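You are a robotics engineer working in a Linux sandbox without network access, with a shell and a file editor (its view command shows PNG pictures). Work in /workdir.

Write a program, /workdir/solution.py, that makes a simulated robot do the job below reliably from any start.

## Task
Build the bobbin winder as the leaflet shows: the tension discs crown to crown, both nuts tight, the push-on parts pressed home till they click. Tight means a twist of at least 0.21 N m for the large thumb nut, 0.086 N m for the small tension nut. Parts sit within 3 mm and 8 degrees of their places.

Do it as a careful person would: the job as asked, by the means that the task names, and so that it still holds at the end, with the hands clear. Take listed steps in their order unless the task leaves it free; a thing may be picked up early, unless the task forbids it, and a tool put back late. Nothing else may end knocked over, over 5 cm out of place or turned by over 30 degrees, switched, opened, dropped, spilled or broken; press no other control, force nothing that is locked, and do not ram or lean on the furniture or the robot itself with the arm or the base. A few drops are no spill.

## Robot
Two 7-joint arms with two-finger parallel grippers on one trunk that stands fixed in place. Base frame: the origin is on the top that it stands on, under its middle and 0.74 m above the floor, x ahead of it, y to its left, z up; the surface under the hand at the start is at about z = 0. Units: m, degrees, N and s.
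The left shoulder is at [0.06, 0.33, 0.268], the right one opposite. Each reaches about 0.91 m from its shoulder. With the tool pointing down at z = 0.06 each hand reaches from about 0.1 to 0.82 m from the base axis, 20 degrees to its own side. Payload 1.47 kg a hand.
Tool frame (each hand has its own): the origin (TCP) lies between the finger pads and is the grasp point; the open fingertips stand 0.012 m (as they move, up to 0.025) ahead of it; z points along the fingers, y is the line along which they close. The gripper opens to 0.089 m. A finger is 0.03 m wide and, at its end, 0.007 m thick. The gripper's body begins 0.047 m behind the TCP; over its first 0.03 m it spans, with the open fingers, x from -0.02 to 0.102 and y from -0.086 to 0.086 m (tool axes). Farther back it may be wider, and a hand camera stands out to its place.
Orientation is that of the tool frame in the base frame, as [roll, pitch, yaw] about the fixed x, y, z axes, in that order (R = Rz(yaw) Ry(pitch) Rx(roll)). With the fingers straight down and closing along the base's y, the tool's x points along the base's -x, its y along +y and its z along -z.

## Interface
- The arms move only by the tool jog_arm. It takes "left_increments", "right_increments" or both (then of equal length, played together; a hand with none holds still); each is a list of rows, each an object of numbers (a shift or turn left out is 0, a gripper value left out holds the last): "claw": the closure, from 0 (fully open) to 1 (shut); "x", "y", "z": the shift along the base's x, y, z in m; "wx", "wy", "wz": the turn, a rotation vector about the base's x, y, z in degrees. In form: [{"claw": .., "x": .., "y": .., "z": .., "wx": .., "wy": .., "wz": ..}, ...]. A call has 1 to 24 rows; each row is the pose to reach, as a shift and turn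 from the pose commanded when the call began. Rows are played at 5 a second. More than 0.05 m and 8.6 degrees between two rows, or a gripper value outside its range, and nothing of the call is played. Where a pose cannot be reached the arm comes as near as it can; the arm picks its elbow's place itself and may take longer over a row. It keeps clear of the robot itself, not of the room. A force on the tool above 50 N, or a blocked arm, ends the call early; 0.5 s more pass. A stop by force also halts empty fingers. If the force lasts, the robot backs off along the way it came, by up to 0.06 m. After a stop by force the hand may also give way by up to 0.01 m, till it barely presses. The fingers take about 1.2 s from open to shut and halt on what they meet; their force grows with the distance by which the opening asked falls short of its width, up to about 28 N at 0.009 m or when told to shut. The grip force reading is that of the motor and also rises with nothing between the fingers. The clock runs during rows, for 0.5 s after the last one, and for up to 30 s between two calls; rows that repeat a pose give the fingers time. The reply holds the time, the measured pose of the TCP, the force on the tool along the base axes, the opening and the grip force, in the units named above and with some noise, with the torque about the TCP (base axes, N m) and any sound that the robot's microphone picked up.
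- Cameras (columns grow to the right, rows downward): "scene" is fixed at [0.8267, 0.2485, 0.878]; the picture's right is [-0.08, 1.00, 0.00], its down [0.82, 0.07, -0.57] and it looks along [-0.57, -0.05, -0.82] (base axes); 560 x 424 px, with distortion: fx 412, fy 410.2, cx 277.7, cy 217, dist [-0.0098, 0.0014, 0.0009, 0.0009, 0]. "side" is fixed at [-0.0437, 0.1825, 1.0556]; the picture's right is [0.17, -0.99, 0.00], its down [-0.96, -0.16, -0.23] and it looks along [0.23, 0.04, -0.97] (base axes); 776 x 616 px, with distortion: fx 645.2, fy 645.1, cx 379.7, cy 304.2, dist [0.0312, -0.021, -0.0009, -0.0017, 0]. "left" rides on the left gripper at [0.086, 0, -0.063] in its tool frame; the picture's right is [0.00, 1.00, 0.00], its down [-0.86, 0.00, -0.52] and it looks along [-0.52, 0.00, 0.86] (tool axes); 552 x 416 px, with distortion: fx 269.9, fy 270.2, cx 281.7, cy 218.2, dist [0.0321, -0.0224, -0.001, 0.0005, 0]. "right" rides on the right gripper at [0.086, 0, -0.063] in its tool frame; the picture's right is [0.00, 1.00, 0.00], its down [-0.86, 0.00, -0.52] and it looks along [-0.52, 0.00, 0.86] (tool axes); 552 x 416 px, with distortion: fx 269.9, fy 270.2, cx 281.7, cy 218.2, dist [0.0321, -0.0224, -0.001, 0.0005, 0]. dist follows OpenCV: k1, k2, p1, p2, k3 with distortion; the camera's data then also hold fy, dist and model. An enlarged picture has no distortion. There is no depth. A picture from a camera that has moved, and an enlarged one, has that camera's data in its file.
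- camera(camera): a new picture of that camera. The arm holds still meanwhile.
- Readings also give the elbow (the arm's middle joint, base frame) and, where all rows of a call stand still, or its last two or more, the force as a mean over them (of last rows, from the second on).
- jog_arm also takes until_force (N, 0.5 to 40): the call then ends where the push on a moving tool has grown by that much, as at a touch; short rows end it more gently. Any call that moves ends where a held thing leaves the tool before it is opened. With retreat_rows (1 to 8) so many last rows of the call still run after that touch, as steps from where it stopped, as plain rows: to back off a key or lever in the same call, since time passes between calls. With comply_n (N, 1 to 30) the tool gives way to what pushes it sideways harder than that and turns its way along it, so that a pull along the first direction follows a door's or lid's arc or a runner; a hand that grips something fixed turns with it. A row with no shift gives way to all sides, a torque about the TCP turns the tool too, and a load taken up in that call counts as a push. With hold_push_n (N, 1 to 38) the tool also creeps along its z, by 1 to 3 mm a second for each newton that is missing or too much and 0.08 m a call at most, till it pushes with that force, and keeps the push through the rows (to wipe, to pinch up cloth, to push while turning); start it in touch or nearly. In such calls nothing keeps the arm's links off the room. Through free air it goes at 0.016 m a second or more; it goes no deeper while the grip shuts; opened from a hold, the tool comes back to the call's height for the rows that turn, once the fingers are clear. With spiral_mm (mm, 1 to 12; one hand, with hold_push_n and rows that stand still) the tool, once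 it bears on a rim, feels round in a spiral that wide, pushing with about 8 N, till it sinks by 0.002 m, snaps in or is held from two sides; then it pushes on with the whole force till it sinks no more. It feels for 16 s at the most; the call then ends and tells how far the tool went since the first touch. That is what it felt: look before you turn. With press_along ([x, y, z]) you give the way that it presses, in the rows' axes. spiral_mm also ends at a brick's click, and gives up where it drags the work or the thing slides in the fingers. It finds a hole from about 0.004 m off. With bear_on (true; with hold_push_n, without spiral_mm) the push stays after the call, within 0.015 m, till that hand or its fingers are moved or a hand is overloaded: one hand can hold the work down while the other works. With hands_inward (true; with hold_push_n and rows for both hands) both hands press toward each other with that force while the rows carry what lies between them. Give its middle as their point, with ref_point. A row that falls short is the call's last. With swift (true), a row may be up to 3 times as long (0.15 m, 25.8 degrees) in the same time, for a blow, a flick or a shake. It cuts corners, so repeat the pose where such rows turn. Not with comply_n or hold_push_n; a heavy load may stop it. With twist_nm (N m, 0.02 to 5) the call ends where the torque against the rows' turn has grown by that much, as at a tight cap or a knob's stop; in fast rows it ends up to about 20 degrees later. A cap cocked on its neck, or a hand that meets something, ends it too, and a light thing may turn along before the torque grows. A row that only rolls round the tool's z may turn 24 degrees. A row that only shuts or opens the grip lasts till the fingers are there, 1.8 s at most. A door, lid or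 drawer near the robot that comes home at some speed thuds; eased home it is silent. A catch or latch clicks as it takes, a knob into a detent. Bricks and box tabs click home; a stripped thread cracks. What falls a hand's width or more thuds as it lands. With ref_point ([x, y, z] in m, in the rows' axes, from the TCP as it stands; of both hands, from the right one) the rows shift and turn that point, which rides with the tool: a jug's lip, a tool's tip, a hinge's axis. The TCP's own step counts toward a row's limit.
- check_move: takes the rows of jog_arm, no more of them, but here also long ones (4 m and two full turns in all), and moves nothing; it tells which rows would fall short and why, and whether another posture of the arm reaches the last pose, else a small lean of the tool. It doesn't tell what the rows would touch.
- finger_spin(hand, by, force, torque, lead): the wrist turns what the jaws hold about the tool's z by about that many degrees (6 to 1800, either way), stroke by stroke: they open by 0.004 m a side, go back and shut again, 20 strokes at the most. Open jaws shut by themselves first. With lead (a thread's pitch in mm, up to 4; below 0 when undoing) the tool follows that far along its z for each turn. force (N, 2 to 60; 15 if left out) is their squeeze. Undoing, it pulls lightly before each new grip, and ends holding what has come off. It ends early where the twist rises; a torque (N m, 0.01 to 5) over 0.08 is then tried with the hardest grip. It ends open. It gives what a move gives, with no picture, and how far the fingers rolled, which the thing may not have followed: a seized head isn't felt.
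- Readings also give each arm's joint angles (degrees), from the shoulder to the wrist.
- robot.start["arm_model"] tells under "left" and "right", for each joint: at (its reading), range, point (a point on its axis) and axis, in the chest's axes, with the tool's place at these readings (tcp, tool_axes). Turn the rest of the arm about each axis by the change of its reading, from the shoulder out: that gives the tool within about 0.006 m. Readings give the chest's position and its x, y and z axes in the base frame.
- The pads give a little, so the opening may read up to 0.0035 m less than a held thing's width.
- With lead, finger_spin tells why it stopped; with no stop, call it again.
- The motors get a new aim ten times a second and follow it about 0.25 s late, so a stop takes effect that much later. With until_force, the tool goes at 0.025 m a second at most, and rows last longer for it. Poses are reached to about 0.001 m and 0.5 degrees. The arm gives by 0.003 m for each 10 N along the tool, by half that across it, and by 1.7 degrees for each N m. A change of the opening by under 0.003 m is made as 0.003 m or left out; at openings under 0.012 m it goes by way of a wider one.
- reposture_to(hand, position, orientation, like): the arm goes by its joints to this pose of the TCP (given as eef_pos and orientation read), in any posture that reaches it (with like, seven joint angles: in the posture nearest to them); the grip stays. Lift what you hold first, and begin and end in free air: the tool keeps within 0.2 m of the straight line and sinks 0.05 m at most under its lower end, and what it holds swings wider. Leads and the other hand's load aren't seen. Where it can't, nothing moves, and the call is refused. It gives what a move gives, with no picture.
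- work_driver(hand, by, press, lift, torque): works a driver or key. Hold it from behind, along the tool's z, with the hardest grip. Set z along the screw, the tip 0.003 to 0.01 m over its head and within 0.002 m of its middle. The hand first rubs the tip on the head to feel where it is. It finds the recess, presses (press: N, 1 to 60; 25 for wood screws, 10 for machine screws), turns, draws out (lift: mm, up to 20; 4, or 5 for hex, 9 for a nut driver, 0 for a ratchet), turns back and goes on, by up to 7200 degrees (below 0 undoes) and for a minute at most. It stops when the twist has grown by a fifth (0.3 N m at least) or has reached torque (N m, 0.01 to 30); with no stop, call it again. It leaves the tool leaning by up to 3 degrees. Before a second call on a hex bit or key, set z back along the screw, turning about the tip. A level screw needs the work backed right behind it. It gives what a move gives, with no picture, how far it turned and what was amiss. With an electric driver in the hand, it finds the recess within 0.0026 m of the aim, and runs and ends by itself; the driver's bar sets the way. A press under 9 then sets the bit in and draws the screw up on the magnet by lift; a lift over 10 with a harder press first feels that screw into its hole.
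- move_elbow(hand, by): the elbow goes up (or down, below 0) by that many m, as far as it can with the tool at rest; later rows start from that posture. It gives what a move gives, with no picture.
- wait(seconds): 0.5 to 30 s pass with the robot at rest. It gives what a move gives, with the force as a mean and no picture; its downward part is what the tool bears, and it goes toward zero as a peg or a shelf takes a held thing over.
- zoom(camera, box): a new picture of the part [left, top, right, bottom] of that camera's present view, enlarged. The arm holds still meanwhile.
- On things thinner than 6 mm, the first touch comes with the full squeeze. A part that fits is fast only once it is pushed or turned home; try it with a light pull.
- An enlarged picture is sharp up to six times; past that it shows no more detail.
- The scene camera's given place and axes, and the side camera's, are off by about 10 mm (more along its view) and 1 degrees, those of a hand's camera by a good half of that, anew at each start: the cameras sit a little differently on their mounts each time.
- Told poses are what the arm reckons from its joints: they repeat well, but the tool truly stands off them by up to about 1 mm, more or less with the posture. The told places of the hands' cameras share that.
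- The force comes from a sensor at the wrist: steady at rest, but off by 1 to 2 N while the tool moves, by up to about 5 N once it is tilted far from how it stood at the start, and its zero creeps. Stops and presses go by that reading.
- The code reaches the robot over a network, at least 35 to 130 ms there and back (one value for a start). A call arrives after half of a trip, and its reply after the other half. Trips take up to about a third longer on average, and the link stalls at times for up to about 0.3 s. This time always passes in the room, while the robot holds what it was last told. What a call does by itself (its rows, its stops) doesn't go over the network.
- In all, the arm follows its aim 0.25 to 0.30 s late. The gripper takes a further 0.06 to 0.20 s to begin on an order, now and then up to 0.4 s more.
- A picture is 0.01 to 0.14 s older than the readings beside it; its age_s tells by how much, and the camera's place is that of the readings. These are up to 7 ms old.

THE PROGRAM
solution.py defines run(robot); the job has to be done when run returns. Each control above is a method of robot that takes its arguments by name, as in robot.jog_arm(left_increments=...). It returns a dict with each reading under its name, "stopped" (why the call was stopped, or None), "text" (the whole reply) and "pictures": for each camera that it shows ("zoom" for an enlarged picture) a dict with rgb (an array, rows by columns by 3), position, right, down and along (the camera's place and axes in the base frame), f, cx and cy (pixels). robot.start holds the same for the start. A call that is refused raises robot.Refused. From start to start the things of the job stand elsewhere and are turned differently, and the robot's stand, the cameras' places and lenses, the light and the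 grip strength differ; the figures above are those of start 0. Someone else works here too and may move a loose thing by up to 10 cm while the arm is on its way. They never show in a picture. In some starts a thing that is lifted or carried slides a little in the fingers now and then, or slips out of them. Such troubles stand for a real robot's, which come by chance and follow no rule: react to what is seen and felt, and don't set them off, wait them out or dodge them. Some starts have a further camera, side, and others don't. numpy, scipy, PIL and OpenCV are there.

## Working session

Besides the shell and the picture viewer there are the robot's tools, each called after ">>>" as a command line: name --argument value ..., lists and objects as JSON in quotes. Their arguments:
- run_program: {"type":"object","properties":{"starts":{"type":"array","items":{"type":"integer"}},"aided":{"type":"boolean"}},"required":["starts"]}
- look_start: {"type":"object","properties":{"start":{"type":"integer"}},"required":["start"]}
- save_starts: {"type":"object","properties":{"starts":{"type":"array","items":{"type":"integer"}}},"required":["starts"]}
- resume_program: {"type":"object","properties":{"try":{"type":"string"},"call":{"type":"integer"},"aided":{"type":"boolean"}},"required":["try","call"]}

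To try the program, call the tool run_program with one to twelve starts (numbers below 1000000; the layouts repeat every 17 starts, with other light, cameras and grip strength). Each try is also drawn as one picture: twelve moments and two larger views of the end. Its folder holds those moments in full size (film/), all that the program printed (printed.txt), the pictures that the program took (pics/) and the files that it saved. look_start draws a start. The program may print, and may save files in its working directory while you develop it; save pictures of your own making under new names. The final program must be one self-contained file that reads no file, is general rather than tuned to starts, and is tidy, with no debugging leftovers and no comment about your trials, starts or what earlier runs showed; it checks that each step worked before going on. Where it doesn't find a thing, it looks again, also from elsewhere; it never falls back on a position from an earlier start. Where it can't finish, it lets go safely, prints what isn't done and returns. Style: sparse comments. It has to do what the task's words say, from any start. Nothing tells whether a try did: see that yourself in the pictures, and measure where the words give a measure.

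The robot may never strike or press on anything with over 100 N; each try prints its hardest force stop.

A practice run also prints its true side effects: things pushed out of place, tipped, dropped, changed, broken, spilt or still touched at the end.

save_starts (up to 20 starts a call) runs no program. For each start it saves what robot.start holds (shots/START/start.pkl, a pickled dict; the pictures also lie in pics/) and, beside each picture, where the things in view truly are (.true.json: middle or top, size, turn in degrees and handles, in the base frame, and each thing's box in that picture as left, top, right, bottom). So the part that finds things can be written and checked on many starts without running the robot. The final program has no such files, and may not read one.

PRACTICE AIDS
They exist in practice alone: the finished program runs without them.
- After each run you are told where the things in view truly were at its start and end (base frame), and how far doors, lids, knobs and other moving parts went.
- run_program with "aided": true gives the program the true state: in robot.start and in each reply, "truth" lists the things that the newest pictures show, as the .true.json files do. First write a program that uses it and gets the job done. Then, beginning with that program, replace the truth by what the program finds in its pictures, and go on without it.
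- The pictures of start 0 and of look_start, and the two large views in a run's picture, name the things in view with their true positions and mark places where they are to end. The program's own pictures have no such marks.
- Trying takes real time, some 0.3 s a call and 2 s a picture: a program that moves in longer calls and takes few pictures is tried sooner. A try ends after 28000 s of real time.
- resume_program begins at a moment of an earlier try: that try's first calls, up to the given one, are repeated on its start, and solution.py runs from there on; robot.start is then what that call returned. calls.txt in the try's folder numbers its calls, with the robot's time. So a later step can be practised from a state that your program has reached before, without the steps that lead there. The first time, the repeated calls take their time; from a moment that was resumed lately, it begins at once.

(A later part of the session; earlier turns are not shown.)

```bash
cd /workdir; cat src/60_job.py
```

```text
# ---------------------------------------------------------------- building

def common_shift(view, bodies, hiding):
    """How far from their reckoned places the picture shows these bodies, all together."""
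    x = fit(lambda x: [(view, solid, moved(pose, x)) for solid, pose in bodies], np.zeros(3), [1, 1, 0.4],
            [2, 1.2, 0.7, 0.5], hiding)
    #L log('   common shift', x)
    return x


class Job(Picker):
    """Puts the parts on, one after the other."""

    def __init__(self, robot):
        super().__init__(robot)
        self.fast, self.misses, self.turns = set(), 0, 0

    def host_of(self, name):
        """The body that a part goes onto, with its pose on the plate."""
        host = PARTS[name].host
        if host == 'crank pin':
            return CRANK_PIN, crank_of(self.built['wheel'])
        return (FIXTURES[host], on_plate(np.eye(4), host)) if host in FIXTURES else (PARTS[host].solid, self.built[host])

    def home(self, name):
        """A part's place on the plate."""
        return self.host_of(name)[1] @ frame(PARTS[name].seat * Z)

    def assembly(self, hand):
        parts = [body for name, pose in self.built.items() for body in bodies_of(name, hand.plate @ pose)]
        return plate_bodies(hand.plate)[1:] + parts

    def goal_of(self, name):
        part, home = PARTS[name], self.plate @ self.home(name)
        rise = max(part.way + 28, CARRY_HEIGHT - home[2, 3])
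        lifts = (0,) if name in NUTS else np.arange(0, min(part.way - 4, 37), 2)
        return Goal(home[None] if name == 'wheel' else spun(home), rise, lifts, () if name in NUTS else LEANS)

    def measure_home(self, hand, name):
        """Sees where the part in the hand has to go: by its host, or else by all that stands round it."""
        part, home, (solid, host) = PARTS[name], hand.plate @ self.home(name), self.host_of(name)
        host, tip = hand.plate @ host, apply(home, (part.way - 6 * (solid is not HOLE)) * Z)
        view = self.zoom(hand, tip, 34)
        held = bodies_of(name, view.tool @ hand.grip)
        others = [body for body in self.assembly(hand) if not np.allclose(body[1], host)] + held

        def host_at(x):
            if part.host == 'spool pin':
                return shifted(host, np.r_[0, 0, 0, np.degrees([-x[1], x[0], 0]) / solid.height])
            return moved(host, (*x, 0))

        x = fit(lambda x: [(view, solid, host_at(x))], [0, 0], [1.5, 1.5], [2, 1.2, 0.7, 0.4, 0.3], others)
        share, length = view.support(solid, host_at(x), others)
        #L log('HOME', name, x, '%.2f %.0f' % (share, length))
        if share > 0.45 and length > 15:
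            return host_at(x) @ inverse(host) @ home
        return moved(home, common_shift(self.zoom(hand, tip, 140), self.assembly(hand), held))

    def tool_for(self, hand, pose):
        """The tool's pose that brings the held part to a pose with the least turn."""
        now = hand.aim @ hand.grip
        if hand.held != 'wheel':
            pose = frame(place_of(pose), np.degrees(np.cross(axis_of(now), axis_of(pose)))) @ moved(now, -place_of(now))
        return pose @ inverse(hand.grip)

    def carry(self, hand, name):
        """Brings the held part over its host; returns how far above its seat the fingers have to let it go."""
        for _ in range(3):
            option = self.reach(self.place_options(hand, name, hand.grip, hand.held_width, self.goal_of(name)))
            if option is None:
                break
            if not self.measure_grip(hand):
                return option.tag[1]
        self.set_down(hand, map(self.bench_goal, self.rests(name)))
        raise Trouble(f'the {name} cannot be put on as it was held')

    def put_on(self, hand, name):
        lift, way, snaps = self.carry(hand, name), PARTS[name].way, self.snaps
        aside = apply(frame(turn=137 * self.misses * Z), 1.1 * bool(self.misses) * X)
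        home = moved(self.measure_home(hand, name), aside)
        target = self.tool_for(hand, home)

        def limit(height):
            if name in (*NUTS, 'knob'):
                return 7
            return 15 if height > way - 1.2 else 38 if name in PUSH_ON and not lift else 30 if height > 1.5 else 5

        floor = way - 4 if name in NUTS else lift if lift else -14 if name == 'spool pin' else -2.5
        self.jog(hand, moved(target, (way + 6) * axis_of(home)))
        height = self.ease(hand, target, home, floor, limit, 3, way - 3)
        #L log('EASED', name, 'h %.2f' % height, 'way', way, 'lift', lift, 'snaps', self.snaps - snaps)
        if height > way - (0.7 if name in NUTS else 3):
            self.misses += 1
            raise Trouble(f'the {name} would not go on')
        self.built[name] = self.home(name)
        if self.snaps > snaps:
            self.fast.add(name)
        if name in NUTS:
            self.screw_down(hand, name)
        self.let_go(hand, hand.width)
        self.sort_out()

    def screw_down(self, hand, name):
        """Spins a nut down its thread, then turns it on with the hardest grip while feeling the twist."""
        pitch, least = NUTS[name]
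        hand.empty()
        for _ in range(5):
            reply = self.call('finger_spin', hand=hand.side, by=1800, force=15, torque=1.3 * least, lead=pitch)
            hand.aim = hand.pose
            if reply['stopped'] or hand.pose[2, 3] < self.tool_height(hand, name, 0) - 3:
                break
        if not self.can_jog(hand, hand.aim @ frame(turn=45 * Z)):
            self.jog(hand, hand.aim @ frame(turn=-45 * Z))
        self.call('wait', seconds=1)
        rest, twists = hand.torque[2], [0]
        self.jog(hand, hand.aim, 0, dwell=2)
        while len(twists) < 20 and max(twists) < 1.45 * least:
            self.jog(hand, hand.aim @ frame(turn=2.2 * Z), dwell=2)
            twists.append(hand.torque[2] - rest)
        #L log('TWISTS', name, np.array(twists), 'over seat %.1f' % (hand.pose[2, 3] - self.tool_height(hand, name, 0)))
        if max(twists) > 1.2 * least:
            self.fast.add(name)

    def tool_height(self, hand, name, gap):
        """The height of a hand that holds a part from above, this far over its seat."""
        hold = PARTS[name].holds[0]
        return (hand.plate @ self.home(name))[2, 3] + gap + hold.height - hold.depth + tip_reach(hold.width)

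    def stand_over(self, name, tips, width, rise, yaws=YAWS):
        """Brings a hand over a part on its host; returns it and its pose with the fingertips that far above the seat."""
        options = []
        for hand in self.ready_hands():
            at = apply(hand.plate @ self.home(name), tips * Z) + tip_reach(width) * Z
            options += self.options(hand, [moved(downward(yaw), at) for yaw in yaws], width, rise, hand is not self.busy,
                                    near=(name, PARTS[name].host), held=('unseen',))
        option = self.reach(sorted(options, key=lambda option: option.cost))
        if option is None:
            raise Trouble(f'no hand gets over the {name}')
        self.set_jaws(option.hand, width)
        return option.hand, option.pose

    def press(self, name, gap):
        """Presses a part home from above with the fingertips."""
        solid, snaps = PARTS[name].solid, self.snaps
        bore = solid.outline[:, 0].min()
        hand, target = self.stand_over(name, solid.height, bore + min(bore + 2, solid.radius - 2) if bore else 0, gap + 45)
        self.jog(hand, raised(target, gap + 7))
        tips = frame(apply(target, tip_reach(hand.width) * Z))
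        height = self.ease(hand, target, tips, -6, lambda height: 40 if name in PUSH_ON else 30 if height > 1.5 else 8, 0, gap + 2)
        #L log('PRESSED', name, 'h %.2f' % height, 'snaps', self.snaps - snaps)
        if self.snaps > snaps:
            self.fast.add(name)
        self.withdraw(hand)
        self.set_jaws(hand, 2 * solid.radius + 10)

    def screw_again(self, name, gap):
        hold = PARTS[name].holds[0]
        hand, target = self.stand_over(name, gap + hold.height - hold.depth, hold.width + 8, 45)
        if self.jog(hand, target, step=4, until_force=4):
            raise Trouble(f'the fingers do not get round the {name}')
        self.screw_down(hand, name)
        self.let_go(hand, hand.width)

    def seen_on_host(self, hand, view, name):
        """The pose on its host that suits a picture of the part best, as a change from its place, and how well."""
        part, home = PARTS[name], hand.plate @ self.home(name)
        others = [(solid, pose) for solid, pose in self.assembly(hand) if solid is not part.solid]
        shift = common_shift(view, others, [(part.solid, home)])
        home, others = moved(home, shift), [(solid, moved(pose, shift)) for solid, pose in others]

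        def share(x, slack=0.6):
            return view.support(part.solid, shifted(home, np.array(x, float)), others, slack)[0]

        def fitted(starts):
            x = fit(lambda x: [(view, part.solid, shifted(home, x))], max(starts, key=share), [0.4, 0.4, 1, 3, 3, 1],
                    [1.2, 0.7, 0.4], others)
            return x, share(x, 0.25)

        tilts = np.arange(-6, 6.1, 1.2) if name == 'spool pin' else [0]
        x, score = fitted([(0, 0, z, a, b, 0) for z in (0, 1) for a in tilts for b in tilts])
        if score < 0.6:
            tilts = (-12, 0, 12) if part.solid.height < part.solid.radius else [0]
            higher = fitted([(*z * axis_of(home), a, b, 0) for z in np.arange(1, part.way + 2)
                             for a in tilts for b in tilts])
            x, score = higher if higher[1] > score + 0.12 else (x, score)
        #L log('CHECK', name, x, '%.2f' % score)
        return x, score

    def check_seat(self, name):
        """Sees how far a part stands above its seat, from other sides if need be."""
        part, hand, crowding = PARTS[name], self.busy, 0
        span, way = 22 + 1.1 * size_of(name), part.way
        middle = middle_of(name, self.plate @ self.home(name))
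        near = norm((place_of(hand.pose) - middle)[:2]) < 40 and hand.pose[2, 3] < middle[2] + 150
        for count in range(0 if near else 1, 4):
            if count == 0:
                view = self.zoom(hand, middle, span)
            else:
                hand, view = self.look(self.ready_hands(), middle + way / 2 * Z, 150 + way, span + way,
                                       yaw_costs=crowding, skip=(name, part.host))
                if view is None:
                    break
            crowding = crowding + 5 * np.cos(np.radians(YAWS - heading(view.eye - middle)) / 2) ** 4
            x, score = self.seen_on_host(hand, view, name)
            if score > 0.5:
                if name == 'spool pin':
                    self.built[name] = inverse(hand.plate) @ shifted(hand.plate @ self.home(name), x * [0, 0, 0, 1, 1, 0])
                return x[2]
        del self.built[name]
        self.fast.discard(name)
        self.last_seen[name] = middle
        self.sort_out()
        raise Trouble(f'the {name} is not in its place')

    def secure(self, name):
        """Tells whether a part is home and fast, and works at it if it is not."""
        gap = self.check_seat(name)
        if gap > (2.5 if name in self.fast else 1.5) or name in (*PUSH_ON, *NUTS) and name not in self.fast:
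            (self.screw_again if name in NUTS else self.press)(name, gap)
        elif name == 'knob' and abs(heading(self.built['wheel'][:, 0])) > 2.5 + self.turns / 2:
            self.turn_wheel()
        else:
            return True
        return False

    def find_crank(self):
        """Sees how the wheel stands, by its crank pin or by the knob on that."""
        centre = apply(self.plate @ self.built['wheel'], 20 * Z)
        toward = heading(self.plate[:3, :3] @ self.built['wheel'][:3, 0])
        hand, view = self.look(self.ready_hands(), centre, 200, 140, skip=('axle', *self.built),
                               yaw_costs=self.random.uniform(0, 1.5, len(YAWS)) - np.cos(np.radians(YAWS - toward)))
        if view is None:
            raise Trouble('the wheel cannot be seen')
        wheel = hand.plate @ self.built['wheel']
        others = [body for body in self.assembly(hand) if body[0] not in (WHEEL, CRANK_PIN, KNOB)]
        wheel = shifted(wheel, fit(lambda x: [(view, WHEEL, shifted(wheel, x))], np.zeros(6), [1, 1, 0.5, 2, 2, 0.1],
                                   [2.5, 1.5, 0.7, 0.4], others))
        bare, capped = find_on_crank(view, wheel, CRANK_PIN), find_on_crank(view, wheel, KNOB, (0, 3, 6, 9, 12))
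        share, wheel = max(bare, capped, key=lambda found: found[0])
        #L log('WHEEL', place_of(inverse(hand.plate) @ wheel), 'tilt %.1f bare %.2f capped %.2f angle %.1f' % (tilt_of(wheel), bare[0], capped[0], heading((inverse(hand.plate) @ wheel)[:, 0])))
        if share > 0.55:
            self.built['wheel'] = moved(inverse(hand.plate), -common_shift(view, others, [(WHEEL, wheel)]) @ hand.plate[:3, :3]) @ wheel
            if capped[0] > bare[0]:
                self.built['knob'] = self.home('knob')
                self.forget(middle_of('knob', self.pose_of('knob')), 14)
        self.sort_out()

    def turn_wheel(self):
        """Leads the knob between the open jaws toward the spindle, where the leaflet shows it."""
        self.turns += 1
        angle, slack = heading(self.built['wheel'][:, 0]), 3
        yaws = heading(self.plate[:, 0]) + angle + np.array([0, 180])
        hand, target = self.stand_over('knob', 25, 2 * (KNOB.radius + slack), 35, yaws)
        axle = place_of(hand.plate @ self.built['wheel'])
        turn = -np.clip(angle, -40, 40) - np.sign(angle) * np.degrees(slack / CRANK_RADIUS)
        if not self.jog(hand, target, step=4, until_force=4):
            self.jog(hand, frame(axle, turn * Z) @ frame(-axle) @ target, step=3, dwell=1, until_force=25)
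        self.let_go(hand, hand.width)

    def back_off(self, name):
        """Clears the hand after a mishap; a part that was lost over its host may have fallen onto it."""
        hand = self.busy
        if hand.held:
            return self.withdraw(hand)
        self.let_go(hand, max(hand.width, PARTS[name].holds[-1].width + 3))

    def build(self, name):
        """Keeps at a part till it is seen to be home."""
        self.misses, trouble = 0, f'the {name} does not come home'
        for _ in range(12):
            try:
                if name == 'knob' and not self.busy.held:
                    self.find_crank()
                if name in self.built:
                    if self.secure(name):
                        return
                    continue
                if not self.busy.held:
                    self.fetch(name, self.goal_of(name))
                try:
                    self.put_on(self.busy, name)
                except Trouble:
                    if not self.busy.held and norm((self.last_seen[name] - place_of(self.plate @ self.home(name)))[:2]) < 25:
                        self.built[name] = self.home(name)
                    raise
            except Trouble as mishap:
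                trouble = str(mishap)
                #L print('MISHAP', TR['t'], trouble)
                self.back_off(name)
        raise Impasse(trouble)

    def leave(self):
        """Puts down whatever is still held and takes the hands up."""
        for hand in self.hands:
            if hand.held:
                self.withdraw(hand)
                self.set_down(hand, map(self.bench_goal, self.rests(hand.held)))
        if self.built:
            self.look([self.busy], apply(self.plate, 30 * Z), 340, 260, skip=PARTS)


def run(robot):
    job, done = Job(robot), []
    #L TR['job'] = job
    try:
        job.survey()
        #L log('LOOSE', {n: round(g.score) for n, g in job.loose.items()})
        for name in PARTS:
            #L TR['tag'] = name; log('=====', name, TR['t'], time.process_time())
            job.build(name)
            done.append(name)
        print('The bobbin winder is built.')
    except (Trouble, Impasse) as reason:
        print(f'Stopped: {reason}. Not done:', ', '.join(name for name in PARTS if name not in done))
    try:
        job.leave()
    except (Trouble, Impasse) as reason:
        print(f'The hands could not be cleared: {reason}.')
```

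```bash
cd /workdir; cat src/45_parts.py
```

```text
Guess = namedtuple('Guess', 'score share pose')
LYING = ('knob', 'guide post', 'spring')
SURE = 30


def best(guesses):
    return max(guesses.values(), key=lambda guess: guess.score)


def where(guesses):
    name = max(guesses, key=lambda name: guesses[name].score)
    return middle_of(name, guesses[name].pose)


def middle_of(name, pose):
    return apply(pose, PARTS[name].solid.middle)


def size_of(name):
    return max(2 * PARTS[name].solid.radius, PARTS[name].solid.height)


def swung(name, pose, x):
    """A part's pose, moved by x[:3] and turned about its middle by x[3:]."""
    middle = PARTS[name].solid.middle
    return shifted(pose @ frame(middle), x) @ frame(-middle)


def crowned(view, pose):
    """From -1, for a disc's flat face with its even shade, to 1 for the highlights of a crown."""
    angles = np.radians(np.arange(0, 360, 10))
    rings = np.multiply.outer([6, 8.5, 11], np.c_[np.cos(angles), np.sin(angles), 0 * angles]) + 3 * Z
    light = np.log(view.sample(view.project(apply(pose, rings))) + 10)
    unrest = np.median(norm(light - np.roll(light, 3, 1))) * np.median(norm(light[0] - light[2]))
    return np.clip(np.log(unrest / 0.085 + 1e-6), -1, 1)


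def find_on_crank(view, wheel, solid, lifts=(0,)):
    """How well a body shows at the crank's place on the wheel, and the wheel's pose that puts the crank there."""
    def turned(x):
        return wheel @ frame(turn=x[0] * Z) @ frame(x[1] * X)

    def body(x):
        return solid, crank_of(turned(x)) @ frame(x[2] * Z)

    others = [(WHEEL, wheel)]
    rough = sorted(((angle, 0, lift) for angle in np.arange(-180, 180, 1.5) for lift in lifts),
                   key=lambda x: -np.prod(view.support(*body(x), others, 0.9)))
    fine = [fit(lambda x: [(view, *body(x))], x, [2, 0.7, 0.3 * len(lifts)], [1.5, 1, 0.6], others) for x in rough[:6]]
    x = max(fine, key=lambda x: view.support(*body(x), others, 0.35)[0])
    #L log('   crank', solid is KNOB, x, view.support(*body(x), others, 0.35))
    return view.support(*body(x), others, 0.35)[0], turned(x)


class Store(Bench):
    """Keeps track of the loose parts."""

    def __init__(self, robot):
        super().__init__(robot)
        self.sightings, self.loose, self.built = [], {}, {}

    def pose_of(self, name):
        return self.plate @ self.built[name] if name in self.built else self.loose.get(name, (None,))[-1]

    def sure_of(self, name):
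        return name in self.loose and self.loose[name].score > SURE

    def known(self):
        return [name for name in PARTS if name in self.built or self.sure_of(name)]

    def unbuilt(self):
        return [name for name in PARTS if name not in self.built and all(hand.held != name for hand in self.hands)]

    def support_under(self, point):
        """What a thing at this place rests on, and how high that is."""
        if 'wheel' in self.known() and 17 < norm((point - place_of(self.pose_of('wheel')))[:2]) < WHEEL.radius:
            return 'wheel', self.pose_of('wheel')[2, 3] + CRANK_FOOT
        for name, slab, pose in (('plate', PLATE, self.plate), ('board', BOARD, self.board)):
            if pose is not None and (abs(apply(inverse(pose), point)) < slab.half)[:2].all():
                return name, TOP
        return 'bench', 0

    def spots(self, view):
        """Places on the bench at which the picture shows something."""
        spots = []
        for pixel in round_spots(view, 7 * view.scale_at(view.on_level(view.size / 2, 0))):
            levels = [self.support_under(view.on_level(pixel, z + 8))[1] for z in (27, 11, 0)]
            spots.append(view.on_level(pixel, 8 + next(level for level, z in zip(levels, (25, 8, 0)) if level >= z)))
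        spots = np.reshape(spots, (-1, 3))
        return spots[self.in_view(view, spots) & self.on_bench(spots)]

    def stances(self, name, spot, any_stance):
        """Poses in which a part may rest near this spot, and how far it may be off them."""
        solid, (support, level) = PARTS[name].solid, self.support_under(spot)
        on_board, poses = support == 'board', []
        for pose in solid.stances:
            if pose[2, 2] > 0.99 or (pose[2, 2] < -0.99 and any_stance and 'disc' not in name and name not in REVERSIBLE):
                poses.append(pose)
            elif abs(pose[2, 2]) < 0.99 and (any_stance or name in LYING):
                poses += [frame(turn=yaw * Z) @ pose for yaw in range(0, 360, 12 if solid.height > 30 else 20)]
        if on_board and name == 'spool pin':
            poses.append(frame(-12 * Z))
        if (on_board or any_stance) and solid.height < solid.radius < 20:
            poses += [frame(3 * Z, yaw * Z) @ frame(turn=22 * Y) for yaw in range(0, 360, 60)]
        loose = on_board or any_stance
        return [raised(pose, level + 4 * on_board) for pose in poses], [3, 3, 0.4 + 2.6 * loose] + [1 + 5 * loose] * 2 + [10]

    def appraise(self, view, name, pose, sigma):
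        """Fits a part to the picture and tells how well it explains what is seen."""
        solid = PARTS[name].solid
        pose = view.slide(solid, pose, 4)[1]
        x = fit(lambda x: [(view, solid, swung(name, pose, x))], np.zeros(6), sigma, [2, 1.2, 0.7, 0.4])
        pose = swung(name, pose, x)
        share, length = view.support(solid, pose)
        if length < 40:
            return Guess(0, 0, pose)
        tint = min(1, tint_share(view.colours_in(solid, pose), PARTS[name].tint) / 0.25)
        score = (length * (share - 0.3) - ((x / sigma)[2:5] ** 2).sum()) * (0.2 + 0.8 * tint)
        if name in ('lower disc', 'upper disc', 'washer'):
            score *= min(1, 1 + 0.5 * crowned(view, pose) * (1 if name == 'lower disc' else -1))
        return Guess(score, share * tint, pose)

    def recognise(self, view, spot, names, any_stance=False):
        """What the thing at this spot may be, as a guess for each name."""
        pixel, tries = view.project(spot), []
        patch = cv2.getRectSubPix(view.smooth, (int(36 * view.scale_at(spot)),) * 2, tuple(pixel))[::3, ::3]
        for name in names:
            solid = PARTS[name].solid
            if tint_share(patch, PARTS[name].tint) > 0.01:
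                poses, sigma = self.stances(name, spot, any_stance)
                middles = [middle_of(name, pose) for pose in poses]
                slid = [view.slide(solid, moved(pose, view.on_level(pixel, middle[2]) - middle), min(26, 6 + size_of(name) / 2))
                        for pose, middle in zip(poses, middles)]
                tries += [(score, name, pose, sigma) for score, pose in sorted(slid, key=lambda s: -s[0])[:2 + any_stance]]
        tries.sort(key=lambda entry: -entry[0])
        guesses = {}
        for score, name, pose, sigma in tries[:8 + 4 * any_stance]:
            if score > max(8, 0.4 * tries[0][0]):
                guess = self.appraise(view, name, pose, sigma)
                if guess.share > 0.4 and guess.score > guesses.get(name, (12,))[0]:
                    guesses[name] = guess._replace(pose=self.put_down(view, name, guess.pose)[0])
        #L log('   seen', spot.round(), [(n, round(g.score), round(g.share, 2), round(tilt_of(g.pose)), middle_of(n, g.pose).round(1).tolist()) for n, g in sorted(guesses.items(), key=lambda e: -e[1].score)[:3]])
        return guesses

    def put_down(self, view, name, pose):
        """A part's pose, put down on its support if the picture allows that, and whether it does."""
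        middle = middle_of(name, pose)
        stance = min(PARTS[name].solid.stances, key=lambda stance: abs(tilt_of(stance) - tilt_of(pose)))
        stance = frame(turn=heading(axis_of(pose)) * Z) @ (np.eye(4) if pose[2, 2] > 0.9 else stance)
        (support, level), rest = self.support_under(middle), middle_of(name, stance)
        levels, slack, on_peg = [level], max(1, norm(view.eye - middle) / 130), False
        if support == 'board':
            pegged = view.on_level(view.project(middle), PEG_SHOULDER + rest[2]) * [1, 1, 0] + 16 * Z
            on_peg = distances(self.things['pegs'], np.r_[pegged, 0]) < -3.5 and abs(pose[2, 2]) > 0.9
            levels = [level, TOP - 8] if name == 'spool pin' else [PEG_SHOULDER] if on_peg else [level, PEG_SHOULDER]
        z = rest[2] + min(levels, key=lambda level: abs(level + rest[2] - middle[2]))
        if angle_between(axis_of(stance), axis_of(pose)) < 7 * slack and abs(z - middle[2]) < (3 + 3 * on_peg) * slack:
            return moved(stance, view.on_level(view.project(middle), z) - rest), True
        return pose, False

    def forget(self, point, radius):
        self.sightings = [guesses for guesses in self.sightings if norm(where(guesses) - point) > radius]
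        self.sort_out()

    def note(self, guesses):
        """Adds a sighting, unless a better one of the same thing is at hand."""
        if guesses and all(best(old).score < best(guesses).score for old in self.sightings
                           if norm(where(old) - where(guesses)) < 14):
            self.forget(where(guesses), 14)
            self.sightings.append(guesses)
            self.sort_out()

    def sort_out(self):
        """Gives each name to one of the things seen, so that the scores add up to the most."""
        names = self.unbuilt()
        scores = np.array([[guesses.get(name, (0,))[0] for name in names] for guesses in self.sightings])
        scores = scores.reshape(len(self.sightings), len(names))
        self.loose = {names[k]: self.sightings[i][names[k]] for i, k in zip(*linear_sum_assignment(scores, True))
                      if scores[i, k] > 0}
        for name in PARTS:
            pose = self.pose_of(name)
            self.things[name] = [] if pose is None else [block for body in bodies_of(name, pose) for block in blocks_of(*body)]

    def taken(self, points):
        """How near these points come to something that is known."""
        blocks = [block for name in (*self.known(), 'axle', 'pin', 'post') for block in self.things[name]]
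        marks = apply(self.plate, [*SCREWS, (*SITES['guide hole'], 0), (*SITES['spool hole'], 0),
                                   *(PLATE.half * [[1, 1, 0], [1, -1, 0], [-1, 1, 0], [-1, -1, 0]])])
        return min(distances(blocks, np.c_[points, np.zeros(len(points))]).min(), norm(marks[:, None] - points).min() - 4)

    def scan(self, point, any_stance, wanted=None, yaw_costs=0):
        """Looks at the bench round a point and closer at all that is new there; returns the picture.

        A wanted part is also looked for right next to the things that are known."""
        hand, view = self.look(self.ready_hands(), point, 340, 300, yaw_costs=yaw_costs)
        if view is None:
            return None
        if self.board is None or view.shows(place_of(self.board), -60):
            self.find_board(view)
        for guesses in list(self.sightings):
            name = max(guesses, key=lambda name: guesses[name].score)
            if (self.in_view(view, where(guesses)[None])[0]
                    and view.support(PARTS[name].solid, guesses[name].pose, slack=2)[0] < 0.3):
                self.forget(where(guesses), 1)
        closer = None
        for spot in self.spots(view):
            pixel = view.project(spot)
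            new = self.taken(np.linspace(view.on_level(pixel, 0), view.on_level(pixel, 90), 40)) > 3
            if new or (wanted and not self.sure_of(wanted) and norm(spot - point) < 120):
                if closer is None or norm(closer.project(spot) - closer.size / 2) > 60 + 50 * (not new):
                    closer = self.zoom(hand, spot, 80)
                guesses = self.recognise(closer, spot, self.unbuilt() if new else [wanted], any_stance)
                if new or (guesses and self.taken(where(guesses)[None]) > 1):
                    self.note(guesses)
        return view

    def search(self, names, around, any_stance=False):
        """Looks over the bench, outward from a point, till these parts are found."""
        grid = np.mgrid[-480:481:20, -340:301:20, 8:9].reshape(3, -1).T
        unseen = apply(self.room, grid)
        unseen = unseen[self.on_bench(unseen)]
        for _ in range(16):
            if all(self.sure_of(name) for name in names) or not len(unseen):
                break
            worth = np.exp(-(norm(unseen - around) / 150) ** 1.5)
            apart = norm(unseen[:, None] - unseen)
            point = unseen[(np.exp(-(apart / 120) ** 2) @ worth).argmax()]
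            view = self.scan(point, any_stance)
            seen = norm(unseen - point) < (70 if view is None else 30)
            unseen = unseen[~(seen if view is None else seen | self.in_view(view, unseen))]

    def find(self, name):
        """Looks for a part where it was last seen, from several sides, and then all over the bench."""
        around, crowding = self.last_seen.get(name, place_of(self.board if self.board is not None else self.plate)), 0
        around = np.r_[around[:2], 8]
        for count in range(4):
            if count == 2:
                self.search([name], around, True)
            if self.sure_of(name):
                return
            view = self.scan(around, True, name if count else None, crowding)
            if view is not None:
                crowding = crowding + 5 * np.cos(np.radians(YAWS - heading(view.eye - around)) / 2) ** 4
        if name not in self.loose:
            raise Impasse(f'the {name} was not found')

    def survey(self):
        hand = self.find_plate()
        self.find_leaflet(hand)
        for each in (hand, self.other(hand)):
            self.calibrate(each)
        if not self.ready_hands():
            raise Impasse('neither hand camera could be lined up with the base plate')
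        self.set_plate(self.ready_hands()[0].plate)
        self.scan(apply(self.plate, (PLATE.half[0] + 100, 0, 0)), False)
        self.search(PARTS, place_of(self.plate))
        self.things['unseen'] = [box(frame(), (-900, -900, 0), (900, 900, 56))]

    def inspect(self, hand, name):
        """Measures a loose part from close by."""
        solid, spot = PARTS[name].solid, middle_of(name, self.loose[name].pose)
        view = self.zoom(hand, spot, 22 + 1.1 * size_of(name))
        guesses = self.recognise(view, spot, self.unbuilt(), name in self.last_seen or tilt_of(self.loose[name].pose) > 30)
        self.forget(spot, 14)
        self.note(guesses)
        if name not in guesses or self.loose.get(name) is not guesses[name] or guesses[name].score < 0.7 * SURE:
            self.last_seen[name] = spot
            raise Trouble(f'the {name} is not where it was')
        pose, resting = self.put_down(view, name, guesses[name].pose)
        if resting:
            x = fit(lambda x: [(view, solid, swung(name, pose, x))], np.zeros(6), [1, 1, 0.02, 0.02, 0.02, 4], [0.7, 0.4, 0.3])
            pose = swung(name, pose, x)
        if name == 'wheel':
            pose = frame(place_of(pose), turn_between(np.eye(4), find_on_crank(view, pose, CRANK_PIN)[1]))
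        guesses[name] = guesses[name]._replace(pose=pose)
        self.sort_out()
```

```bash
cd /workdir; cat src/40_find.py; cat dev/trace.py; cat dev/sec.sh dev/show.py dev/rv.py build.sh
```

```text
# ---------------------------------------------------------------- finding things

YAWS = np.arange(0, 360, 15)


class Bench(Rig):
    """Finds the plate, the leaflet, the peg board and the loose parts."""

    def __init__(self, robot):
        super().__init__(robot)
        self.plate = self.room = self.board = self.leaflet = None

    def ready_hands(self):
        return sorted((hand for hand in self.hands if hand.plate is not None), key=lambda hand: hand is not self.busy)

    def look(self, hands, point, distance, span, yaws=YAWS, yaw_costs=0, skip=()):
        """Brings a hand's camera to see a point from this distance; returns the hand and its picture."""
        poses, costs = [], []
        for tilt in (0, -18, 18):
            for yaw, cost in zip(yaws, np.broadcast_to(yaw_costs, len(yaws))):
                pose = downward(yaw, tilt)
                poses.append(moved(pose, point - apply(pose, CAMERA_AT + distance * unit(np.array([-0.47, 0, 1])))))
                costs.append(cost + abs(tilt) / 18)
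        sight = self.in_sight([apply(pose, CAMERA_AT) for pose in poses], point, ('unseen', *skip))
        costs = costs + 6 * np.exp(-np.maximum(sight, 0) / (0.12 * span))
        options = [option._replace(cost=option.cost + (hand is not hands[0]))
                   for hand in hands for option in self.options(hand, poses, FULL_OPENING, costs=costs)]
        option = self.reach(sorted(options, key=lambda option: option.cost))
        if option is None:
            return None, None
        if option.hand.width < FULL_OPENING - 5:
            self.set_jaws(option.hand, FULL_OPENING)
        return option.hand, self.zoom(option.hand, point, span)

    def set_plate(self, plate):
        self.plate = plate
        self.room = plate if place_of(plate) @ plate[:3, 1] > 0 else plate @ frame(turn=180 * Z)
        self.room = moved(self.room, -place_of(self.room) * Z)
        self.things['plate'] = [box(plate, -PLATE.half - TOP * Z, PLATE.half)]
        for site in ('axle', 'pin', 'post'):
            self.things[site] = blocks_of(FIXTURES[site], on_plate(plate, site))

    def set_leaflet(self, foot, half_width):
        """The leaflet leans back from its foot line, and the bench may end right behind it."""
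        self.leaflet = (foot, half_width)
        slope = foot @ frame(turn=LEAFLET_SLOPE * X)
        depth = LEAFLET_HEIGHT * np.cos(np.radians(LEAFLET_SLOPE))
        self.things['leaflet'] = [box(slope, (-half_width, -4, -60), (half_width, LEAFLET_HEIGHT, 6)),
                                  box(foot, (-half_width, 0.6 * depth, 0), (half_width, 1.3 * depth, 160))]
        own = np.vstack([self.start_shape, [(*hand.foot, 150) for hand in self.hands]])
        local = apply(inverse(self.room), own[:, :3])
        back = max(apply(inverse(self.room), place_of(foot))[1] + depth, (local[:, 1] + own[:, 3]).max())
        left, right = min(-580, local[:, 0].min() - 150), max(580, local[:, 0].max() + 300)
        self.things['walls'] = [box(self.room, low, high) for low, high in (
            ((-2000, back, 0), (2000, 2000, 2000)), ((-2000, -2000, 0), (left, 2000, 2000)),
            ((right, -2000, 0), (2000, 2000, 2000)))]

    def find_plate(self):
        self.start_shape = np.vstack([self.body(hand, hand.joints)[0] for hand in self.hands])
        for hand in self.hands:
            self.jog(hand, moved(hand.aim, max(0, 400 - hand.pose[2, 3]) * Z), FULL_OPENING)
        self.things['unseen'] = [box(frame(), (-900, -900, 0), (900, 900, 95))]
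        for _ in range(2):
            pictures = [self.call('camera', camera=name)['pictures'][name] for name in self.robot.start['pictures']]
            guesses = [find_dark_slab(View(picture), PLATE, TOP) for picture in pictures]
            for _, guess in sorted(guesses, key=lambda guess: -guess[0] + 9 * (norm(place_of(guess[1])) > 750))[:3]:
                self.set_plate(guess)
                self.set_leaflet(self.room @ frame((40, 130, 0)), 320)
                nearer = sorted(self.hands, key=lambda hand: norm(hand.foot - place_of(guess)))
                hand, view = self.look(nearer[:1], place_of(guess), 380, 330)
                if view is not None and self.confirm_plate(view):
                    return hand
        raise Trouble('the base plate was not found')

    def confirm_plate(self, view):
        rough = find_dark_slab(view, PLATE, TOP)[1]
        x = fit(lambda x: [(view, PLATE, shifted(rough, x))], np.zeros(6), [9, 9, 9, 1, 1, 3], [8, 6, 4, 3])
        ways = [shifted(rough, x) @ frame(turn=turn * Z) for turn in (0, 180)]
        scores = [np.mean([view.support(solid, on_plate(way, site), slack=1.2)[0] for site, solid in FIXTURES.items()])
                  for way in ways]
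        if max(scores) < 0.25 or min(scores) > 0.8 * max(scores):
            return False
        way = ways[np.argmax(scores)]
        self.set_plate(frame((*place_of(way)[:2], TOP), heading(way[:3, 0]) * Z))
        self.set_leaflet(self.room @ frame((40, 140, 0)), 320)
        return True

    def calibrate(self, hand):
        """Learns how the camera truly sits on the hand, and where the plate stands by this arm's reckoning."""
        views, x, plate = [], np.zeros(10), self.plate
        middle = apply(plate, (10, 0, 10))

        def bodies(x, first=0):
            listed = plate_bodies(shifted(plate, np.r_[x[6:9], 0, 0, x[9]]))[first:]
            for view in views:
                view.set_mount(frame(x[:3], x[3:6]))
            return [(view, solid, pose) for view in views for solid, pose in listed]

        sigma, seen = np.array([7, 7, 9, 0.8, 0.8, 0.8, 12, 12, 0.05, 3]), []
        for height, span in ((240, 240), (200, 200), (170, 170), (125, 110), (125, 100), (125, 100)):
            crowding = sum(3 * np.cos(np.radians(YAWS - yaw) / 2) ** 8 for yaw in seen)
            poses = [moved(downward(yaw), (*middle[:2], TOP + height)) for yaw in YAWS]
            option = self.reach(self.options(hand, poses, FULL_OPENING, costs=crowding))
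            if option is not None:
                seen.append(YAWS[option.tag])
                views.append(self.zoom(hand, middle, span))
                if len(views) <= 3:
                    x = fit(bodies, x, sigma, [14, 9, 6, 4, 2.5])
        if len(views) < 3:
            return
        x = fit(lambda x: bodies(x, 1), x, sigma, [2.5, 1.5, 1, 0.7])
        plate, x[6:] = shifted(plate, np.r_[x[6:9], 0, 0, x[9]]), 0
        x[8] = self.feel_plate(hand, plate) - plate[2, 3]
        x[:3] += x[8] * CAMERA[:3, :3].T @ -Z
        x = fit(lambda x: bodies(x, 1), x, sigma, [1, 0.7, 0.5, 0.5])
        if np.median([view.support(solid, pose, slack=0.4)[0] for view, solid, pose in bodies(x, 1)
                      if view.shows(place_of(pose))]) > 0.3:
            hand.mount, hand.plate = frame(x[:3], x[3:6]), shifted(plate, np.r_[x[6:9], 0, 0, x[9]])

    def feel_plate(self, hand, plate):
        """The height of the plate's top, by a light touch of the shut fingertips."""
        self.set_jaws(hand, 10)
        reach = tip_reach(hand.width)
        poses = [moved(downward(yaw), apply(plate, (u, v, reach + 5))) for yaw in YAWS
                 for u, v in ((5, 38), (-25, -38), (-25, 38))]
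        option = self.reach(self.options(hand, poses, hand.width, rise=85, near=('plate',), held=('unseen',)))
        level = plate[2, 3]
        if option is not None:
            self.jog(hand, option.pose)
            if self.jog(hand, raised(option.pose, -9), step=1, until_force=3):
                level = np.clip(hand.pose[2, 3] - reach, level - 2, level + 2)
            self.jog(hand, option.hover, FULL_OPENING)
        return level

    def find_leaflet(self, hand):
        """Finds the line where the bench's colour gives way to the whiter paper."""
        toward = heading(-self.room[:3, 1])
        _, view = self.look([hand], apply(self.room, (40, 170, 0)), 450, 600, toward + np.array([0, -15, 15]))
        if view is None:
            return
        us, vs, count = np.arange(-400, 480, 2), np.arange(90, 360, 2), LEAFLET_WIDTH // 2
        found = []
        for yaw in np.arange(-14, 14.1, 1):
            base = self.room @ frame(turn=yaw * Z)
            image, shown = view.from_above(base, us, vs)
            white = np.where(shown, np.log((image[..., 2] + 8) / (image[..., 1] + 8)), np.nan)
            rise = np.nan_to_num(np.clip(white[6:] - white[:-6], -0.12, 0.12)).astype(np.float32)
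            found.append((cv2.GaussianBlur(cv2.blur(rise, (count, 1)), (1, 7), 1.5), base))
        score, base = max(found, key=lambda entry: entry[0].max())
        row = score.max(1).argmax()
        likely = us[score[row] > 0.96 * score.max()]
        if score.max() > 0.03:
            self.set_leaflet(base @ frame(((likely[0] + likely[-1]) / 2, vs[row + 3], 0)),
                             (LEAFLET_WIDTH + likely[-1] - likely[0]) / 2 + 5)

    def find_board(self, view):
        back = inverse(self.plate)
        contrast, rough = find_dark_slab(view, BOARD, TOP, lambda at: (abs(apply(back, at)) < PLATE.half + 8)[..., :2].all(-1))
        if contrast < 0.35:
            return
        x = fit(lambda x: [(view, BOARD, shifted(rough, x))], np.zeros(6), [6, 6, 0.3, 0.1, 0.1, 3], [6, 4, 2.5, 1.5])
        self.board = shifted(rough, x)
        self.things['board'] = [box(self.board, -BOARD.half - TOP * Z, BOARD.half)]
        self.things['pegs'] = [cylinder(self.board @ frame((u * PEG_PITCH, v * PEG_PITCH, 0)), 6.5, 11)
                               for u in (-1, 0, 1) for v in (-1, 0, 1)]

    def in_view(self, view, points):
        """Whether the picture shows these places on the bench, and some room round them."""
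        framed = view.shows(points[:, None] + 16 * np.array([X, -X, Y, -Y])).all(1) & (norm(points - view.eye) < 560)
        return framed & (self.in_sight(view.eye, points, ('unseen', 'pegs', *PARTS, *SITES)) > 2)

    def on_bench(self, points):
        solid = [block for name in ('leaflet', 'walls', 'mast', 'feet') for block in self.things[name]]
        return distances(solid, np.c_[points, np.full(len(points), 4)]) > 0


# ======== development trace (not part of the final program)
import pickle, time, os
np.set_printoptions(precision=2, suppress=True, linewidth=200)
TR = dict(n=0, views=[], t=0, truth={})
import builtins
def log(*a):
    if 'f' not in TR: TR['f'] = open('log.txt', 'w')
    builtins.print(*a, file=TR['f'], flush=True)
def print(*a):
    builtins.print(*a); log('PRINT', *a)
def _short(v):
    if isinstance(v, list) and v and isinstance(v[0], dict):
        return f"{len(v)}r:" + ' '.join(f"{k}={x * (1000 if k in 'xyz' else 1):.2f}" for k, x in v[-1].items() if abs(x) > 1e-5 or k == 'claw')
    if isinstance(v, list): return str(np.round(v, 3).tolist())
    return str(v)
def _call(self, control, **a):
    try:
        r = _call0(self, control, **a)
    except Trouble as e:
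        log('  REFUSED', control, {k: _short(v) for k, v in a.items()}, e); raise
    TR['t'] = r.get('t', TR['t']); TR['last'] = r; TR['n'] += 1
    if 'truth' in r: TR['truth'] = r['truth']
    side = a.get('hand') or a.get('camera') or ('left' if 'left_increments' in a else 'right')
    h = self.hands[side == 'right']
    if control in ('zoom', 'camera'):
        TR['pic'] = r['pictures'].get('zoom') or r['pictures'][side]
    else:
        extra = ''
        if control == 'wait': h = TR.get('hand', h)
        TR['hand'] = h
        if control == 'reposture_to': extra = 'dq %s' % np.abs(np.degrees(h.joints) - a['like']).max().round(); a = dict(hand=side, like=[round(x) for x in a['like']])
        lines = [l for l in r['text'].split('\n') if not l.startswith(('left_', 'right_', 'chest', 't:', 'truth', 'left joints', 'right joints', 'stopped'))]
        log(f"  [{TR['t']:.1f}] {control}", ' '.join(f'{k}:{_short(v)}' for k, v in a.items()), '->', place_of(h.pose).round(1), f'w{h.width:.1f}', 'F', h.force.round(1), extra, (r['stopped'] or '')[:90], '|', ' / '.join(lines)[:400])
    return r
_call0 = Rig.call; Rig.call = _call
def _zoom(self, hand, point, span):
    v = _zoom0(self, hand, point, span); v.id = len(TR['views'])
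    TR['views'].append(dict(pic=TR['pic'], call=TR['n'], mount=hand.mount.copy(), tool=hand.pose.copy(), width=hand.width, side=hand.side, point=np.array(point), span=span, truth=TR['truth'], t=TR['t'], tag=TR.get('tag'), fn=__import__('sys')._getframe(1).f_code.co_name, grip=hand.grip, held=hand.held, built=dict(getattr(self, 'built', {})), loose={n: g.pose for n, g in getattr(self, 'loose', {}).items()}))
    log(f'  view {v.id} {hand.side} at', np.round(point), span)
    return v
_zoom0 = Rig.zoom; Rig.zoom = _zoom
def truth_grip(hand):
    for t in TR['last'].get('truth', []):
        c = 1000 * np.array(t['centre'])
        m = apply(hand.pose @ hand.grip, PARTS[hand.held].solid.height / 2 * Z)
        if norm(c - m) < 12: log('   truth-est (tool axes)', t['name'], (c - m) @ hand.pose[:3, :3], t['tilt'], round(tilt_of(hand.pose @ hand.grip)))
_run0 = run
def run(robot):
    try:
        _run0(robot)
    finally:
        print('t', TR['t'], 'cpu', round(time.process_time())); dump(TR['job'])
def dump(job):
    st = {k: v for k, v in vars(job).items() if k in ('plate', 'room', 'board', 'leaflet', 'built', 'start_shape', 'fast', 'last_seen')}
    st['things'] = {k: [tuple(b) for b in v] for k, v in job.things.items()}
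    st['hands'] = {h.side: (h.mount, h.plate) for h in job.hands}
    pickle.dump(dict(views=TR['views'], state=st, start=job.robot.start, extra=TR.get('extra')), open('out.pkl', 'wb'))
#!/bin/bash
# sec.sh run start part [width]
awk -v p="===== $3" 'index($0,"===== ")==1{on=(index($0,p)==1)} on' /workdir/runs/$(printf %03d $1)_start$2/log.txt | grep -v '^left_\|^right_\|^chest\|^t:\|^truth' | sed 's/left_increments://;s/right_increments://;s/jog_arm/jog/;s/  */ /g' | cut -c1-${4:-210}
from rv import *
# show.py run start cols scale idx...
o=loadrun2(sys.argv[1],sys.argv[2]); ids=[int(a) for a in sys.argv[5:]]
sheet([np.asarray(o['views'][i]['pic']['rgb']) for i in ids],int(sys.argv[3]),'/workdir/v/a.png',float(sys.argv[4]),[f"{i} {o['views'][i]['tag']} {o['views'][i]['fn']}" for i in ids])
from load import *
import glob
class Dummy:
    class Refused(Exception): pass
def loadrun(r):
    d=sorted(glob.glob(f'/workdir/runs/{int(r):03d}_*'))[0]
    o=pickle.load(open(d+'/out.pkl','rb')); o['dir']=d
    return o
def mkview(o,i,final=True):
    e=o['views'][i]
    return View(e['pic'],o['state']['hands'][e['side']][0] if final else e['mount'],e['tool'],e['width'])
def mkjob(o,cls=None):
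    r=Dummy(); r.start=o['start']; j=(cls or Bench)(r)
    for k,v in o['state'].items():
        if k=='things': j.things={n:[Block(*b) for b in bl] for n,bl in v.items()}
        elif k=='hands':
            for h in j.hands: h.mount,h.plate=v[h.side]
        else: setattr(j,k,v)
    return j
def loadrun2(r,s):
    d=f'/workdir/runs/{int(r):03d}_start{s}'; o=pickle.load(open(d+'/out.pkl','rb')); o['dir']=d; return o
SURVEY={s:(9 if s in (0,2,4,8) else 7 if s==3 else 10) for s in range(17)}
NAMES={'axle bush':'bush','drive wheel':'wheel','flat washer':'washer','bobbin spindle':'spindle','steel bobbin':'bobbin','tension disc':'disc','tension spring':'spring','felt pad':'felt','mint thread spool':'spool','large thumb nut':'large nut','crank knob':'knob','rubber tyre':'tyre','small tension nut':'small nut','guide post':'guide post','spool pin':'spool pin','spool stopper':'stopper'}
def tname(t):
    n=NAMES.get(t['name'],t['name'])
    return n if n!='disc' else 'lower disc' if t['tilt']<90 else 'upper disc'
def truths(o,upto=None):
    T={}
    for e in o['views'][:upto]:
        for t in e['truth']: T[tname(t)]=t
    return T
#!/bin/bash
# build.sh [extra dev files...]; with extras the #L lines become code, without they are stripped (final build)
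cd /workdir
if [ $# -gt 0 ]; then cat src/[0-9]*.py "$@" | sed 's/#L //' > solution.py; else cat src/[0-9]*.py | grep -v '#L ' > solution.py; fi
python3 -m py_compile solution.py && wc -l solution.py; rm -rf __pycache__
```

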